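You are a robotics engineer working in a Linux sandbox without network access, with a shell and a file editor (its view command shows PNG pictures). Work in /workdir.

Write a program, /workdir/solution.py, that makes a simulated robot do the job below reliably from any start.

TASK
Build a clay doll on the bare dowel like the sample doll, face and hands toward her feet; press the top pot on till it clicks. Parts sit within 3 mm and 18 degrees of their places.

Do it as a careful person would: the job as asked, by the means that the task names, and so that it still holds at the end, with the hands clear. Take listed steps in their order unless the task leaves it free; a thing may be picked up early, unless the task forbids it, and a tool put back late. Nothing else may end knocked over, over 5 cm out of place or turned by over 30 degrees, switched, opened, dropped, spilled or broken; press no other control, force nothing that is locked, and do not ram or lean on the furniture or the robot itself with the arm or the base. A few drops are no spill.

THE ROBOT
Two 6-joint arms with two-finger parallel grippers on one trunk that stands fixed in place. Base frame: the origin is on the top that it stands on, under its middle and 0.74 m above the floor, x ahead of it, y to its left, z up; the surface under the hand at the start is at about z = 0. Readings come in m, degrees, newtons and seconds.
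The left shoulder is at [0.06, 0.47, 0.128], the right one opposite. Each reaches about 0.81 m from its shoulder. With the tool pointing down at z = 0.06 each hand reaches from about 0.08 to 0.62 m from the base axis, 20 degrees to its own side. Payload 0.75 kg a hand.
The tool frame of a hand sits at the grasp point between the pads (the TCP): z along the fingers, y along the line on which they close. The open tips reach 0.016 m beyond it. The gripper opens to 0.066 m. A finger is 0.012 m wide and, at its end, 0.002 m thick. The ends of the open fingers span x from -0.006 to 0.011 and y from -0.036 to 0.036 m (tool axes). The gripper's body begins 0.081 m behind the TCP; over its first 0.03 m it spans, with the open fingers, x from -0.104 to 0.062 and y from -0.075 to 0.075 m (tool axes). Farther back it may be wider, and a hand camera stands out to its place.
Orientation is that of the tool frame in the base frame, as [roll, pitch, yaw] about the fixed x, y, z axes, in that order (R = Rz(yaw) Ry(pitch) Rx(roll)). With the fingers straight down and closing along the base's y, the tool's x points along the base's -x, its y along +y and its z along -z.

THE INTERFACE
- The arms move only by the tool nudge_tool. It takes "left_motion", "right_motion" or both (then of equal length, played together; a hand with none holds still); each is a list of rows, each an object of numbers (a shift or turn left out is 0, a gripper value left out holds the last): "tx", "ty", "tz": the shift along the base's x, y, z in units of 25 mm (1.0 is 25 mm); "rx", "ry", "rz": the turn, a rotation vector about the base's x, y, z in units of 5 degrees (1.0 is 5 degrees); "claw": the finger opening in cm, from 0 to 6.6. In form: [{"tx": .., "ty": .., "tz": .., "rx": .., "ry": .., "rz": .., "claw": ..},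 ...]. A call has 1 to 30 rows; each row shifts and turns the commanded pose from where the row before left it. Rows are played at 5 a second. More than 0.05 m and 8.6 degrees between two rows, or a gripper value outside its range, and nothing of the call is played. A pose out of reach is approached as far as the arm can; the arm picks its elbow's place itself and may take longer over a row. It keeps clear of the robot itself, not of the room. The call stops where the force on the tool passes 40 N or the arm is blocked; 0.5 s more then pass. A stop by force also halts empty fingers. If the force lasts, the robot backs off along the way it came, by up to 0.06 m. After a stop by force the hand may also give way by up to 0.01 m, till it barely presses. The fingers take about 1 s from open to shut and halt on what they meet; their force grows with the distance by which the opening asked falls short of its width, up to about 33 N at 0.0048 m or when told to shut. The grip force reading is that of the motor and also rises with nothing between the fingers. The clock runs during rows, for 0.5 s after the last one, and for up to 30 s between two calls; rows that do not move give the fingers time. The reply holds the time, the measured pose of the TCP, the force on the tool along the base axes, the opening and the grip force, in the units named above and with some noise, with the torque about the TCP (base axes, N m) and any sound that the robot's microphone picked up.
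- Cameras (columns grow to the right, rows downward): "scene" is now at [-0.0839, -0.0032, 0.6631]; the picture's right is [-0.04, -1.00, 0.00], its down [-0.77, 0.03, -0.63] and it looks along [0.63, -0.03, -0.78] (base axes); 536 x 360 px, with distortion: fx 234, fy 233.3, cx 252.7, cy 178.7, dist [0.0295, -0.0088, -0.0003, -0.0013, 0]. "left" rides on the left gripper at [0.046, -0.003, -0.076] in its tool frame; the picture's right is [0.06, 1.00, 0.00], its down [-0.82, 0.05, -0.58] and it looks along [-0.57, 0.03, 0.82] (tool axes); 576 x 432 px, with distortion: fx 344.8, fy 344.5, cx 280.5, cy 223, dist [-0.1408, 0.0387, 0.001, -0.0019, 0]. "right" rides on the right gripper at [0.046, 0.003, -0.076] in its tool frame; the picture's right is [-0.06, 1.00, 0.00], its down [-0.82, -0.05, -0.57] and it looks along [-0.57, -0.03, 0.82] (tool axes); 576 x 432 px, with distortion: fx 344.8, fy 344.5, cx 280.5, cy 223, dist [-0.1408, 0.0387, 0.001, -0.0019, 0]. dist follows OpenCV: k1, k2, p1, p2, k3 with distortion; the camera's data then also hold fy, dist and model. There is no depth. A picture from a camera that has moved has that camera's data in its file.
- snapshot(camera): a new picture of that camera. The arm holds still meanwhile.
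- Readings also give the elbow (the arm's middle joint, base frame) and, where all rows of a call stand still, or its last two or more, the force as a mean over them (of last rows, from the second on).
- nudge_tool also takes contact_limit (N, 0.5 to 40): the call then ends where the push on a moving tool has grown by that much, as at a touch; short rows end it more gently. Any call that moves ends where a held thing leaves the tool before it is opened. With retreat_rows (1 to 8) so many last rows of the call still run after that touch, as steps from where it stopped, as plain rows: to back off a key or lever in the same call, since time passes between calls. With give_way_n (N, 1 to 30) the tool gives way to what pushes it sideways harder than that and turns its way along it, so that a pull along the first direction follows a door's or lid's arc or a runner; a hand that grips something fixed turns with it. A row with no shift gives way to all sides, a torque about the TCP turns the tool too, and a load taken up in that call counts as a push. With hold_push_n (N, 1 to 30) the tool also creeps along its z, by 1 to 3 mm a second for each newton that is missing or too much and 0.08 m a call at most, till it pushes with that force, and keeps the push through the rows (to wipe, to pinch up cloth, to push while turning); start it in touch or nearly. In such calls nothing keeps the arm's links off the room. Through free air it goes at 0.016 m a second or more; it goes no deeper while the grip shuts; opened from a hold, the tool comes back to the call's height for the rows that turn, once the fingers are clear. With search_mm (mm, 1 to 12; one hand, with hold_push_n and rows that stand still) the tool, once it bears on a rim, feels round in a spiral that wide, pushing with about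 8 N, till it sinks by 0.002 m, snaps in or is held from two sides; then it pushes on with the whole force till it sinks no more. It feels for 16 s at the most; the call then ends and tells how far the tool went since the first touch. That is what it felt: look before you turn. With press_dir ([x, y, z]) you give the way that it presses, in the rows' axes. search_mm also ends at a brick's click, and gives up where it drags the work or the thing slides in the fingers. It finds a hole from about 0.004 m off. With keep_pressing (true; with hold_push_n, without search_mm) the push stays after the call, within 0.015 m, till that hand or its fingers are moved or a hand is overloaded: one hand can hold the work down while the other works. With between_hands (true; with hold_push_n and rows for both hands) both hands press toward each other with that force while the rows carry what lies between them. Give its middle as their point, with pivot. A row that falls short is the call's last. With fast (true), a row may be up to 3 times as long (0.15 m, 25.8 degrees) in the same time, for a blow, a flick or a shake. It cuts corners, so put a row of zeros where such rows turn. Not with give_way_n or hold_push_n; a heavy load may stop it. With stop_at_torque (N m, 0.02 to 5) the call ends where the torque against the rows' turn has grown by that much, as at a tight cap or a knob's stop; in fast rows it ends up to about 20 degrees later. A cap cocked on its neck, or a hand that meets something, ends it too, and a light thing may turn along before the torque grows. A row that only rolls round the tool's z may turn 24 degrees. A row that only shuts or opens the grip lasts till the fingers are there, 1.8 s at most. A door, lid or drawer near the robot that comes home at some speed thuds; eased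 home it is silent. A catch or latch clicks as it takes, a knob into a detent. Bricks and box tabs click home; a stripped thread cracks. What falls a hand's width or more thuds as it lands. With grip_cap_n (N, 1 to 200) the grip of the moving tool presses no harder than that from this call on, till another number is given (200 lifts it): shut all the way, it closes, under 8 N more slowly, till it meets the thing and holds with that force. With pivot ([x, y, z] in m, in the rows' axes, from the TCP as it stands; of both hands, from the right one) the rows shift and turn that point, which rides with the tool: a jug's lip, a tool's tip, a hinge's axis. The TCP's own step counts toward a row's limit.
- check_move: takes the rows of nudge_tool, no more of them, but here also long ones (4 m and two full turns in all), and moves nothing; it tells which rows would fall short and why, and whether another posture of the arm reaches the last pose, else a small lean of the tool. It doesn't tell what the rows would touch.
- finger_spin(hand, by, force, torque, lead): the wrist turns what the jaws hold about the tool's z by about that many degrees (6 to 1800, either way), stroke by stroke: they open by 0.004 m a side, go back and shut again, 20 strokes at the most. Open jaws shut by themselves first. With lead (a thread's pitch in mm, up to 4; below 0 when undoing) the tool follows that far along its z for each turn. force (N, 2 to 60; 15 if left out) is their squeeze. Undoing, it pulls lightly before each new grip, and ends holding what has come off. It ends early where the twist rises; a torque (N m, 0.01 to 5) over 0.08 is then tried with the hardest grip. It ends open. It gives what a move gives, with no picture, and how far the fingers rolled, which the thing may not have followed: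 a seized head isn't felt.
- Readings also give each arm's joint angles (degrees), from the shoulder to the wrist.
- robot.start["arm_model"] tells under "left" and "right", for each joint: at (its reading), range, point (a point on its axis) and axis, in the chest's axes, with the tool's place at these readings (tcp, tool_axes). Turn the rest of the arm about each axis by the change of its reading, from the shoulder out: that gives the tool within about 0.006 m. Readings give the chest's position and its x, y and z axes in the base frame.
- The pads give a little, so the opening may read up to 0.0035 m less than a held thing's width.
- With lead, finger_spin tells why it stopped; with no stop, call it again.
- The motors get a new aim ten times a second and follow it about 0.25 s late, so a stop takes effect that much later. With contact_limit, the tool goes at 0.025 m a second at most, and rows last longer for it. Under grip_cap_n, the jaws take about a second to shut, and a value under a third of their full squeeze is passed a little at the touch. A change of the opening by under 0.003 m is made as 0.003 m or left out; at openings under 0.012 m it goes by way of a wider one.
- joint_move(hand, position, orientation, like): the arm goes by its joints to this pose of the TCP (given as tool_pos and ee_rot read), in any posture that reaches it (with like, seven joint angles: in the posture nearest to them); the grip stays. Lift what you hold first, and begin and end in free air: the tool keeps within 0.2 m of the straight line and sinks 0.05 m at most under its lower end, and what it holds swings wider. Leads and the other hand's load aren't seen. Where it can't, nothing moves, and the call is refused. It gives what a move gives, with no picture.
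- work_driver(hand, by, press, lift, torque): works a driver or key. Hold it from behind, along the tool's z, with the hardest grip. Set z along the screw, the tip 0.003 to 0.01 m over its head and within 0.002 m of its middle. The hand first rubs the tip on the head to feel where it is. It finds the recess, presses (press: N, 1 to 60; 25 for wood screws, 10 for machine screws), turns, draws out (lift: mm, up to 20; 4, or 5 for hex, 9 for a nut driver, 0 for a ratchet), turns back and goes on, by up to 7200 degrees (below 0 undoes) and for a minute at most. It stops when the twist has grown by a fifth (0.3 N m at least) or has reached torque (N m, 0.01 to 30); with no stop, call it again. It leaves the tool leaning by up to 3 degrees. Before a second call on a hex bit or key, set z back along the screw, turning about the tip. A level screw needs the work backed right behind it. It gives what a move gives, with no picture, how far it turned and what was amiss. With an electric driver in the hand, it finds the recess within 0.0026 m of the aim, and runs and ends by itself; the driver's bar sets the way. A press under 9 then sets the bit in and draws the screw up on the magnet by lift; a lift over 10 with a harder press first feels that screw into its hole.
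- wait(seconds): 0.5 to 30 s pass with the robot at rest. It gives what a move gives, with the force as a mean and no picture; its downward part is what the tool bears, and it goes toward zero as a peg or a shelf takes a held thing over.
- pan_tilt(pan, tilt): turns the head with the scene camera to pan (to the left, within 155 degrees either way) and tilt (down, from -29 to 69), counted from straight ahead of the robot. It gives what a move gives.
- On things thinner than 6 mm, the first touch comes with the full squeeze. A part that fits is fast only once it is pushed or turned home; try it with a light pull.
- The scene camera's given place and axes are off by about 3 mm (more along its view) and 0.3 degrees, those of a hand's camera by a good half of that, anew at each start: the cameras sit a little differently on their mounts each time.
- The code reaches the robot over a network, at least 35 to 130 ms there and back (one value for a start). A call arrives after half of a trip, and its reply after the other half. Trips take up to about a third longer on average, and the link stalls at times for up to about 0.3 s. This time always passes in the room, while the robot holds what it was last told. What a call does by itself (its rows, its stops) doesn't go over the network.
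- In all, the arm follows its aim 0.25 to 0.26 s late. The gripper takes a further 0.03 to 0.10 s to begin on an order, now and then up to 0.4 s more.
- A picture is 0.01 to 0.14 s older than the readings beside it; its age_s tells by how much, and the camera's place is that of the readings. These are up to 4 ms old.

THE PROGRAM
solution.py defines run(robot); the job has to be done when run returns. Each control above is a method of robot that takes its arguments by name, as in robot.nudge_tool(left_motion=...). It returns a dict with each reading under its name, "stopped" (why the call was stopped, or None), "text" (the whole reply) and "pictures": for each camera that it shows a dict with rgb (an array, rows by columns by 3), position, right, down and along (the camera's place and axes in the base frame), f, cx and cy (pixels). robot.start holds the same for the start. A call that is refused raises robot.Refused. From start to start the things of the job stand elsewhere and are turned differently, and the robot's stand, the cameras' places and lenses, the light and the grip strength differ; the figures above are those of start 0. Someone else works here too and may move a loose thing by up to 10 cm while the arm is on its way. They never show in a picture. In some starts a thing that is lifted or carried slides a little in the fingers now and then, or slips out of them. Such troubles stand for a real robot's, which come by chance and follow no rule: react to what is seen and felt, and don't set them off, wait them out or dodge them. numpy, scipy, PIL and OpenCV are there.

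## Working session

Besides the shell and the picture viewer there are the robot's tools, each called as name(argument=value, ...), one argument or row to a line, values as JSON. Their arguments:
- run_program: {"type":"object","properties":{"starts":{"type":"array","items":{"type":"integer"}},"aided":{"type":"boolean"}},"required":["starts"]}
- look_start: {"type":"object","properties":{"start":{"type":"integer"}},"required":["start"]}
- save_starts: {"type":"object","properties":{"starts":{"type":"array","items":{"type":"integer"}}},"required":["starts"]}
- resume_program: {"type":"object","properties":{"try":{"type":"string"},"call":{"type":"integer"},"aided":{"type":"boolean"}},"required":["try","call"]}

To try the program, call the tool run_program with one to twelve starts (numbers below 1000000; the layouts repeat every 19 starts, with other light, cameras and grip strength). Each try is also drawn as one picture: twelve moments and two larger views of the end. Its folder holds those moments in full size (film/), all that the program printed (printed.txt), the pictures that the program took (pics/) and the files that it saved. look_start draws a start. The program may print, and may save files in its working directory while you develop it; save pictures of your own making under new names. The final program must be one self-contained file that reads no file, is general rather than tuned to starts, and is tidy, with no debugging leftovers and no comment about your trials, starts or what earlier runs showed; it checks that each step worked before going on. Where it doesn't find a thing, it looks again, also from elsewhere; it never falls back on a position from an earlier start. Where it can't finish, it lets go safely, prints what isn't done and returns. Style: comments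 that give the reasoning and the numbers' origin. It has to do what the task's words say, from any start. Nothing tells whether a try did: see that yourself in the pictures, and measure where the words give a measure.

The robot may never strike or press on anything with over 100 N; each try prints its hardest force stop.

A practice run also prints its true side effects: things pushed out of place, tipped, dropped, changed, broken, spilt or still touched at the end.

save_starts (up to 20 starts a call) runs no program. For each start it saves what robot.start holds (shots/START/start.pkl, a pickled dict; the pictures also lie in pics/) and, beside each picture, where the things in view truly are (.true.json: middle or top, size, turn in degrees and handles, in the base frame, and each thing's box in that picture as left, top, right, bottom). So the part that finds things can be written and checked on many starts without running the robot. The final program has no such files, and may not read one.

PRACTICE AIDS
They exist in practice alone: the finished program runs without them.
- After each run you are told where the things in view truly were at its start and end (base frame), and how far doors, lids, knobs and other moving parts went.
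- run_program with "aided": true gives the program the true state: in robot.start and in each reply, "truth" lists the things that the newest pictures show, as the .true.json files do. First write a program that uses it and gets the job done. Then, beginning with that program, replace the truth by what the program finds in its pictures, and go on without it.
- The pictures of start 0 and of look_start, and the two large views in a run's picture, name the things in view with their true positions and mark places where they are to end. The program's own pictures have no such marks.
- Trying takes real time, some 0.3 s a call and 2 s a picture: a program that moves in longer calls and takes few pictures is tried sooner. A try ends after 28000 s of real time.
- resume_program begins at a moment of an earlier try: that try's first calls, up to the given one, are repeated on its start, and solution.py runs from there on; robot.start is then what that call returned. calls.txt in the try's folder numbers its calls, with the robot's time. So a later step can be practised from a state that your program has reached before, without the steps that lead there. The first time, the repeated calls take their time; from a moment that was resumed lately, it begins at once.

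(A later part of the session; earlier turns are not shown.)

```bash
cd /workdir && for s in 15 9 3; do echo == $s; grep -E "(entered|down|rel|placed) large|(entered|down|rel|placed) small|press" runs/021_start$s/notes.txt | cut -c1-150 | tail -n 32; done; grep "held large" runs/021_start15/notes.txt | tail -8 | cut -c1-150; grep "held large" runs/021_start9/notes.txt | tail -5 | cut -c1-150; cut -c1-150 runs/021_start16/notes.txt | grep -v stock
```

```text
== 15
382 entered large pot [0.4 -1.6 -0.8] 3.00 0.35
394 entered large pot [1.5 3.3 0.2] 2.54 0.42
396 entered large pot [1.3 2.1 0.4] 3.00 0.53
407 entered large pot [0.3 -0.8 -2.6] 0.73 0.68
409 entered large pot [-0.7 -2.5 -2.7] 3.25 0.05
411 entered large pot [-0.6 -2.6 -2.8] 5.61 0.27
413 entered large pot [-0.6 -2.0 -2.9] 7.98 0.16
415 entered large pot [-0.3 -1.3 -3.5] 10.36 0.20
417 entered large pot [-1.1 -2.0 -5.4] 12.39 0.12
419 entered large pot [-1.2 -2.0 -5.9] 13.64 0.43
421 entered large pot [-1.4 -1.8 -6.1] 15.74 0.48
423 entered large pot [-1.0 -2.4 -7.3] 18.04 3.11
425 down large pot 200.75 [0.2 0.5 4.9] 19.81
427 down large pot 200.63 [0.1 0.5 5.0] 22.83
429 down large pot 200.62 [-0.0 0.5 4.7] 24.00
431 down large pot 200.31 [-0.1 0.3 5.1] 24.00
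435 placed large pot 0.09 [279.1 25.9 185.3] tilt 0.1 yaw -0 moved [-3.1 -4.0 7.5 -0.1 -0.0 -0.7] TRUE [286.0 29.0 230.0] tilt 1 yaw -97
435 rel large pot [-3.6 -4.9 7.6 -0.1 -0.0 -0.7] 0.91
== 9
338 entered large pot [1.1 -1.5 -2.3] 2.15 0.13
340 entered large pot [-0.1 -1.2 -2.7] 4.33 0.10
342 entered large pot [-0.3 -1.1 -2.9] 6.49 0.25
344 entered large pot [-0.5 -0.8 -4.1] 8.77 0.31
346 entered large pot [-0.1 0.1 -4.1] 10.44 0.22
348 entered large pot [-0.4 0.5 -5.2] 12.80 0.11
350 entered large pot [-0.1 1.6 -5.0] 14.52 0.07
352 entered large pot [-0.4 0.3 -6.0] 16.95 0.37
354 entered large pot [-0.3 -1.0 -7.8] 18.70 6.72
360 placed large pot 0.10 [287.7 33.6 180.3] tilt 0.1 yaw -4 moved [-0.7 2.1 3.1 -0.0 0.0 -5.2] TRUE [290.0 36.0 229.0] tilt 11 yaw -102
360 rel large pot [-1.8 1.0 2.6 -0.1 0.0 -5.2] 0.28
== 3
332 entered large pot [0.9 0.5 -3.8] 3.38 0.27
334 entered large pot [-0.3 -0.5 -4.7] 5.74 0.09
336 entered large pot [-0.1 0.7 -5.3] 7.81 0.31
338 entered large pot [-0.5 -0.8 -6.2] 10.17 0.12
340 entered large pot [-0.3 -0.2 -7.1] 12.25 0.67
342 down large pot 200.91 [-0.4 -0.1 4.9] 14.22
344 down large pot 200.84 [-0.4 -0.0 4.1] 17.35
346 down large pot 199.93 [-0.2 0.2 2.3] 20.11
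348 down large pot 197.25 [-0.5 0.0 1.5] 21.71
350 down large pot 193.72 [-0.5 0.1 0.5] 22.71
352 down large pot 189.18 [-0.5 -0.3 0.0] 23.03
354 down large pot 184.21 [-0.6 -0.1 0.3] 23.03
356 down large pot 179.55 [-0.3 0.0 -0.9] 23.26
358 down large pot 173.62 [-0.0 0.1 -0.1] 22.66
360 down large pot 168.53 [0.4 0.8 0.2] 22.60
364 placed large pot 0.53 [238.2 -15.5 178.9] tilt 0.2 yaw 11 moved [-0.1 -0.3 1.2 -0.2 -0.1 10.9] TRUE [238.0 -16.0 194.0] tilt 1 yaw 122
364 rel large pot [-0.7 -1.5 1.4 -0.2 -0.1 10.9] 0.50
401 entered small pot [0.9 0.5 -1.5] 1.96 0.16
403 entered small pot [-0.6 -1.7 -7.6] 4.81 0.90
404 down small pot 198.00 [-0.5 0.1 3.8] 3.46
405 press 7.458848107028039 [-0.1 0.5 201.7] [0.1 -0.3 11.2] ['time: 563.8', "right joints allow a turn about the tool's z of: [180.0, -160.0]", 'head
407 press 11.45884810702804 [-0.6 -0.3 201.7] [1.2 1.7 13.6] ['time: 565.3', "right joints allow a turn about the tool's z of: [180.0, -160.0]", 'head
409 press 15.45884810702804 [-1.0 -0.6 201.6] [-1.6 -3.9 11.8] ['time: 566.8', "right joints allow a turn about the tool's z of: [180.0, -160.0]", 'he
411 press 19.45884810702804 [-0.9 -0.5 201.5] [-1.5 -6.2 13.1] ['time: 568.4', "right joints allow a turn about the tool's z of: [180.0, -160.0]", 'he
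413 press 23.45884810702804 [-0.7 -0.8 200.6] [-2.0 -2.9 18.7] ['time: 569.9', "right joints allow a turn about the tool's z of: [180.0, -160.0]", 'he
415 press 27.45884810702804 [-0.5 -0.2 200.6] [-0.4 -4.1 21.0] ['time: 571.4', "right joints allow a turn about the tool's z of: [180.0, -160.0]", 'he
417 press 31.45884810702804 [-0.4 -0.3 200.3] [-0.1 -0.8 25.9] ['time: 573.0', "right joints allow a turn about the tool's z of: [180.0, -160.0]", 'he
419 press 35.45884810702804 [-0.8 -0.5 200.1] [1.6 -1.5 24.7] ['time: 574.5', "right joints allow a turn about the tool's z of: [180.0, -160.0]", 'hea
421 press 39.45884810702804 [-1.0 -0.7 200.2] [-0.1 -3.2 24.1] ['time: 576.0', "right joints allow a turn about the tool's z of: [180.0, -160.0]", 'he
423 press 43.45884810702804 [-1.3 -1.4 191.6] [1.5 0.9 23.1] ['time: 577.6', "right joints allow a turn about the tool's z of: [180.0, -160.0]", 'head
428 placed small pot 0.91 [239.0 -12.6 210.0] tilt 0.2 yaw 4 moved [0.1 1.3 -0.2 0.1 -0.1 3.1] TRUE [238.0 -15.0 222.0] tilt 0 yaw -52
428 rel small pot [0.7 1.8 0.2 0.1 -0.1 3.1] 0.52
417 held large pot 0.91 [282.3 30.2 217.4] tilt 0.1 yaw -120 moved [-0.0 0.0 -0.0 0.6 0.0 0.7] TRUE [286.0 30.0 232.0] tilt 0 yaw -96
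419 held large pot 0.88 [282.1 30.1 216.9] tilt 0.4 yaw -119 moved [0.0 0.0 -0.0 0.0 -0.0 0.2] TRUE [286.0 30.0 232.0] tilt 1 yaw -96
421 held large pot 0.85 [281.9 30.3 216.7] tilt 0.5 yaw -119 moved [-0.0 0.0 0.0 -0.1 -0.0 -0.0] TRUE [286.0 29.0 232.0] tilt 1 yaw -96
423 held large pot 0.75 [282.3 29.8 215.6] tilt 3.1 yaw -120 moved [0.0 0.0 0.0 0.0 0.0 0.0] TRUE [286.0 28.0 231.0] tilt 4 yaw -96
425 held large pot 0.78 [282.4 30.5 215.5] tilt 0.3 yaw -119 moved [-0.1 -0.1 0.1 -0.3 -0.0 -0.6] TRUE [286.0 29.0 231.0] tilt 1 yaw -96
427 held large pot 0.84 [282.2 30.4 215.4] tilt 0.5 yaw -119 moved [0.0 0.0 0.0 0.0 0.0 0.0] TRUE [286.0 29.0 231.0] tilt 1 yaw -96
429 held large pot 0.85 [282.1 30.4 215.1] tilt 0.7 yaw -120 moved [0.0 0.0 0.0 0.0 0.0 0.0] TRUE [286.0 29.0 230.0] tilt 2 yaw -97
431 held large pot 0.78 [282.1 30.2 215.2] tilt 1.0 yaw -119 moved [0.0 0.0 0.0 0.0 0.0 0.0] TRUE [286.0 29.0 230.0] tilt 2 yaw -97
348 held large pot 0.90 [288.1 32.0 217.0] tilt 0.1 yaw -120 moved [-0.1 0.0 -0.0 -0.7 0.0 -1.0] TRUE [289.0 36.0 233.0] tilt 0 yaw -103
350 held large pot 0.85 [288.3 33.1 217.2] tilt 0.1 yaw -121 moved [-0.1 -0.0 -0.0 -0.3 0.0 -0.5] TRUE [289.0 37.0 233.0] tilt 0 yaw -103
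352 held large pot 0.85 [288.0 31.8 216.2] tilt 0.4 yaw -121 moved [-0.0 0.0 -0.0 -0.2 0.0 -0.3] TRUE [289.0 36.0 232.0] tilt 0 yaw -103
354 held large pot 0.85 [288.2 30.5 214.4] tilt 6.7 yaw -121 moved [0.0 0.0 0.0 0.0 0.0 0.0] TRUE [290.0 36.0 230.0] tilt 7 yaw -103
356 held large pot 0.87 [288.3 29.6 212.8] tilt 11.9 yaw -118 moved [0.0 0.0 0.0 0.0 0.0 0.0] TRUE [290.0 37.0 229.0] tilt 10 yaw -102
27 posed skirt 0.93 [177.0 -154.2 8.8] tilt 0.0 yaw 5 moved [0.2 0.0 -0.2 0.0 0.0 0.8] TRUE [180.0 -150.0 26.0] tilt 0 yaw 0
27 chose skirt right 35.00 14.65
30 near skirt 0.15 [176.1 -153.9 8.4] tilt 0.0 yaw 5 moved [-1.0 0.3 -0.4 -0.0 -0.0 0.1] TRUE [168.0 -198.0 26.0] tilt 0 yaw 6
```

```bash
cd /workdir && wc -l src/*.py dev/*.py && cat dev/build.sh && cat src/a_geometry.py src/b_shapes.py
```

```text
   110 src/a_geometry.py
   146 src/b_shapes.py
   270 src/c_vision.py
   235 src/d_arm.py
   279 src/e_bench.py
   216 src/f_find.py
   130 src/g_plan.py
   171 src/h_build.py
    10 src/z_run.py
    66 dev/ba.py
    34 dev/base0.py
    76 dev/base1.py
    61 dev/base2.py
    23 dev/boxcal.py
    35 dev/cal0.py
    24 dev/colstat.py
    25 dev/colstat2.py
    21 dev/dry.py
    11 dev/ent.py
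    16 dev/exp1.py
    24 dev/exp2.py
    31 dev/exp3.py
    18 dev/exp4.py
    39 dev/fiterr.py
    50 dev/fitfinger.py
    81 dev/fitshape.py
    21 dev/joints.py
    26 dev/kin0.py
    49 dev/lib.py
    11 dev/load.py
    15 dev/mont.py
    12 dev/plot.py
    46 dev/shapes_tpl.py
    10 dev/show.py
     5 dev/sub.py
     3 dev/t.py
    23 dev/t_detect.py
    27 dev/t_plan.py
    61 dev/tail.py
    68 dev/vis0.py
  2579 total
#!/bin/bash
# usage: build.sh [experiment file]   (default: the real job)
cd /workdir
cat src/[a-y]_*.py ${1:-src/z_run.py} dev/tail.py > solution.py
python3 -m py_compile solution.py && echo built
from copy import copy

import cv2
import numpy as np
from scipy.sparse.csgraph import dijkstra
from scipy.spatial.transform import Rotation

MM = 0.001
DEG = np.pi / 180


# ---------------------------------------------------------------------------------- geometry
# A pose is a 4 x 4 matrix.  Lengths are in metres and angles in radians unless marked.

def turn(axis, angle):
    """Pose(s) that turn about the x (0), y (1) or z (2) axis."""
    c, s = np.cos(angle), np.sin(angle)
    i, j = (axis + 1) % 3, (axis + 2) % 3
    T = np.zeros(np.shape(angle) + (4, 4))
    T[..., axis, axis] = T[..., 3, 3] = 1
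    T[..., i, i], T[..., i, j], T[..., j, i], T[..., j, j] = c, -s, s, c
    return T


def shift(x, y, z):
    T = np.eye(4)
    T[:3, 3] = x, y, z
    return T


def pose_of(position, axes):
    T = shift(*position)
    T[:3, :3] = axes
    return T


def apply(T, points):
    return points @ np.swapaxes(T[..., :3, :3], -1, -2) + T[..., None, :3, 3]


def moved(T, step):
    """T shifted by step[:3] and turned about its own origin by the rotation vector step[3:]."""
    return pose_of(T[:3, 3] + step[:3], cv2.Rodrigues(np.array(step[3:], float))[0] @ T[:3, :3])


def step_to(A, B):
    """The step for which moved(A, step) is B."""
    return np.r_[B[:3, 3] - A[:3, 3], Rotation.from_matrix(B[:3, :3] @ A[:3, :3].T).as_rotvec()]


def raised(T, height):
    return shift(0, 0, height) @ T


def bearing(vector):
    return np.arctan2(vector[1], vector[0])


def tilt_of(T):
    return np.arccos(np.clip(T[2, 2], -1, 1))


def upright(T, height):
    """T stood up straight at the given height."""
    return shift(*T[:2, 3], height) @ turn(2, bearing(T[:, 0]))


def wrapped(angle):
    return (angle + np.pi) % (2 * np.pi) - np.pi


def pointing(heading, pitch):
    """Tool axes for fingers that point along `heading`, `pitch` below level, camera underneath."""
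    return turn(2, heading) @ turn(1, np.pi / 2 + pitch)


inv = np.linalg.inv
norm = np.linalg.norm


# -------------------------------------------------------------------------------- kinematics
# Link lengths and joint ranges are those of robot.start["arm_model"], with the ranges drawn in
# by a few degrees.  Both arms are described with the same sense of turning.

SHOULDERS = {"right": shift(0.06, -0.47, 0.128), "left": shift(0.06, 0.47, 0.128)}
UPPER_ARM, FOREARM, HAND = (0.0595, 0, 0.3), 0.3, 0.1997
JOINTS_LOW = np.array([-165, -95, 25, -165, 14, -165]) * DEG    # joint 5 stays off its singular zero
JOINTS_HIGH = np.array([165, 64, 170, 165, 118, 165]) * DEG


def links(side, q):
    """Poses of the elbow, the wrist and the tool for joint angles q (..., 6)."""
    q = np.moveaxis(q, -1, 0)
    elbow = SHOULDERS[side] @ turn(2, q[0]) @ turn(1, q[1]) @ shift(*UPPER_ARM)
    wrist = elbow @ turn(1, q[2]) @ shift(0, 0, FOREARM)
    tool = wrist @ turn(2, q[3]) @ turn(1, q[4]) @ turn(2, q[5]) @ shift(0, 0, HAND)
    return elbow, wrist, tool


def joints_for(side, T):
    """Joint angles (elbow up, joint 5 positive) for tool poses (..., 4, 4); NaN out of reach."""
    x, y, z = np.moveaxis(T[..., :3, 3] - HAND * T[..., :3, 2] - SHOULDERS[side][:3, 3], -1, 0)
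    out, upper, kink = np.hypot(x, y), norm(UPPER_ARM), np.arctan2(UPPER_ARM[0], UPPER_ARM[2])
    cosine = (out ** 2 + z ** 2 - upper ** 2 - FOREARM ** 2) / (2 * upper * FOREARM)
    bend = np.arccos(np.where(np.abs(cosine) <= 1, cosine, np.nan))
    q1, q3 = np.arctan2(y, x), bend + kink
    q2 = np.arctan2(out, z) - np.arctan2(FOREARM * np.sin(bend), upper + FOREARM * np.cos(bend)) - kink
    M = turn(1, -q2 - q3) @ turn(2, -q1) @ T
    return np.stack([q1, q2, q3, np.arctan2(M[..., 1, 2], M[..., 0, 2]),
                     np.arccos(np.clip(M[..., 2, 2], -1, 1)), np.arctan2(M[..., 2, 1], -M[..., 2, 0])], -1)


# ------------------------------------------------------------------------------------ shapes
# Every thing is a list of convex, evenly coloured pieces.  Its origin is the middle of its
# underside, z is the dowel's direction and x the way the doll faces.  The numbers are in mm:
# overall sizes as listed for the things, profiles fitted to close-ups of them.

class Piece:
    """A convex solid or, with `normals`, a patch of surface that shows from its outer side only."""

    def __init__(self, colour, points, normals=None):
        self.colour, self.points, self.normals = colour, np.array(points, float) * MM, normals
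        self.centre = (self.points.min(0) + self.points.max(0)) / 2


def rings(profile, count=48):
    a = np.arange(count) * 2 * np.pi / count
    return np.vstack([np.c_[r * np.cos(a), r * np.sin(a), np.full(count, z)] for r, z in profile])


def lathe(colour, *profile):
    """A turned body through the given (radius, height) pairs."""
    return Piece(colour, rings(profile))


def disc(colour, radius, z, facing=1):
    """A flat face, seen only from above (facing 1) or from below (-1)."""
    return Piece(colour, rings([(radius, z)]), np.array([0, 0, facing]))


def ball(colour, centre, radii):
    a = np.linspace(0, np.pi, 13)
    return Piece(colour, centre + rings(zip(np.sin(a), np.cos(a)), 24) * radii)


def rod(colour, start, end, radius):
    axis = np.subtract(end, start)
    axes = Rotation.align_vectors([axis], [[0, 0, 1]])[0]
    return Piece(colour, start + axes.apply(rings([(radius, 0), (radius, norm(axis))], 16)))


def mirrored(*pieces):
    return list(pieces) + [Piece(p.colour, p.points * [1, -1, 1] / MM) for p in pieces]


def ends(colour, bottom_radius, top_radius, height):
    """The flat top and underside of a part, each with the mouth of the bore."""
    return [disc(colour, top_radius, height), disc("black", 3.5, height + 0.05),
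            disc(colour, bottom_radius, 0, -1), disc("black", 3.5, -0.05, -1)]


def bulge(radius, middle, half_height, bottom, top):
    """Profile of a spheroid between two heights."""
    return [(radius * np.sqrt(1 - ((z - middle) / half_height) ** 2), z) for z in np.linspace(bottom, top, 9)]


def face(profile):
    """The painted face, 68 degrees to either side, drawn at the depth of the slice that it lies on."""
    points = np.array([(r * np.cos(a), r * np.sin(a), z) for r, z in profile for a in np.linspace(-68, 68, 29) * DEG])
    patch = Piece("tan", points, points - [0, 0, SKULL[1]])
    patch.centre = lathe("tan", *profile).centre
    return patch


SKULL = 19.7, 18.4, 20.4
SHOULDER, SLEEVE, ELBOW, WRIST = (0, 15.6, 28.5), (2.9, 19.1, 19.1), (9.2, 19.2, 12.1), (22.5, 2.8, 21.4)
SHAPES = {
    "skirt": [lathe("red", (28.6, 7.6), (28, 12), (26.6, 22), (23, 34)),
              lathe("gold", (28.6, 1.8), (28.6, 7.6)), lathe("red", (27, 0), (28.5, 1.8)), *ends("red", 27, 23, 34)],
    "frill": [lathe("yellow", (24.6, 6), (23.9, 11), (21.6, 18), (16.7, 24), (13.3, 28)),
              lathe("green", (24.6, 2.3), (24.6, 6)), lathe("yellow", (23.1, 0), (24.6, 2.3)),
              *ends("yellow", 23.1, 13.3, 28)],
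    "bodice": [lathe("teal", (11.8, 0), (13.5, 10), (15, 22), (15, 31), (9.4, 36)),
               *mirrored(rod("teal", SHOULDER, SLEEVE, 4.7), rod("tan", SLEEVE, ELBOW, 3.6), ball("tan", ELBOW, 3.6),
                         rod("tan", ELBOW, WRIST, 3.6), rod("tan", WRIST, (22.5, 2.8, 28.4), 3.6)),
               *ends("teal", 11.8, 9.4, 36)[1:]],
    "necklace": [lathe("gold", (11.4, 0), (12, 0.7), (12, 3.4)), lathe("white", (12, 3.4), (13.6, 4.5), (12, 5.6)),
                 lathe("gold", (12, 5.6), (12, 8.3), (11.4, 9)), *ends("gold", 11.4, 11.4, 9)],
    "head": [lathe("black", *bulge(*SKULL, 4.8, 25.3)), face(bulge(*SKULL, 4.8, 25.3)),
             lathe("black", *bulge(*SKULL, 25.3, 34.2)), lathe("tan", *bulge(*SKULL, 34.2, 36)),
             lathe("tan", *bulge(*SKULL, 0, 4.8)), ball("black", (-24.4, 0, 17.7), (7.7, 9.1, 9.2)),
             *ends("tan", 8.5, 10, 36)[1::2]],
    "pad": [lathe("purple", (14.2, 0), (14.9, 0.8), (14.9, 8.2), (14.2, 9)), *ends("purple", 14.2, 14.2, 9)],
    "large pot": [lathe("orange", *bulge(21.2, 13.4, 14.9, 0, 26.3)), lathe("orange", (11.5, 26.3), (13.8, 32)),
                  *ends("orange", 9.3, 13.8, 32)],
    "small pot": [lathe("green", *bulge(14.7, 10, 11.9, 0, 20.6)), lathe("green", (7.7, 20.6), (10.5, 25)),
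                  disc("green", 10.5, 25), *ends("green", 8, 10.5, 25)[2:]],
}
ORDER = list(SHAPES)                                    # as on the sample, from the bottom up
FACING = ("bodice", "head")                             # the others are round
HEIGHTS = dict(zip(ORDER, np.array([34, 28, 36, 9, 36, 9, 32, 25]) * MM))
BASE_HEIGHT, DOWEL_TOP = 16 * MM, 213 * MM              # above the underside of the stand
SEATS = dict(zip(ORDER, BASE_HEIGHT + np.cumsum([0] + list(HEIGHTS.values()))))
BOARD = np.array([190, 600, 9]) * MM

BASE = [lathe("white", (45, 0), (45, 16)), disc("white", 45, 16),
        *mirrored(ball("tan", (36.4, 7.9, 18.4), (6.2, 5.8, 2.9)))]                                 # the feet


def doll(count):
    """The stand with the first `count` parts on it."""
    pieces = list(BASE)
    for name in ORDER[:count]:
        for piece in SHAPES[name]:
            pieces.append(copy(piece))
            pieces[-1].points, pieces[-1].centre = (p + [0, 0, SEATS[name]] for p in (piece.points, piece.centre))
    return [piece for piece in pieces if piece.colour != "black" or piece.normals is None]


def dowel(count):
    """What shows of the dowel above the first `count` parts."""
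    return [Piece("wood", rings([(3, z) for z in np.linspace(SEATS[name] / MM, 210, 12)] + [(1.3, 213)], 24))
            for name in ORDER[count:count + 1]]


SHAPES["stand"], SHAPES["sample"] = doll(0) + dowel(0), doll(len(ORDER))
SHAPES["board"] = [Piece("grey", [(x, y, 9) for x in np.linspace(-95, 95, 11) for y in np.linspace(-300, 300, 31)])]

# One finger in the tool frame, its pad at y = 0: the outline that the hand's own camera sees.
FINGER = np.array([(8.8, 0, 15.2), (-1.5, 0, 15.2), (8.8, 0.4, 15.2), (-1.5, 0.4, 15.2),
                   (21, 6.8, -55), (-26.6, 6.8, -55), (22.6, 31, -55), (-15.4, 31, -55)])


def fingers(opening):
    return mirrored(Piece("black", FINGER + [0, opening / 2 / MM, 0]))


class Thing:
    """A shape at a pose.  `give` says how far (x, y, z, and about x, y, z) a fit may move it from `home`."""

    def __init__(self, name, pose, give=None, pieces=None):
        self.name, self.pieces = name, pieces or SHAPES[name]
        self.pose = self.home = pose
        self.give = give

    @property
    def centre(self):
        return self.pose[:3, 3] + self.pose[:3, 2] * HEIGHTS.get(self.name, 0) / 2


def leeway(sideways, up, tilt, yaw):
    """Standard deviations of a pose, from mm and degrees."""
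    return np.array([sideways * MM, sideways * MM, up * MM, tilt * DEG, tilt * DEG, yaw * DEG])


STANDING, LOOSE = leeway(20, 0.2, 0.2, 30), leeway(10, 10, 15, 30)
```

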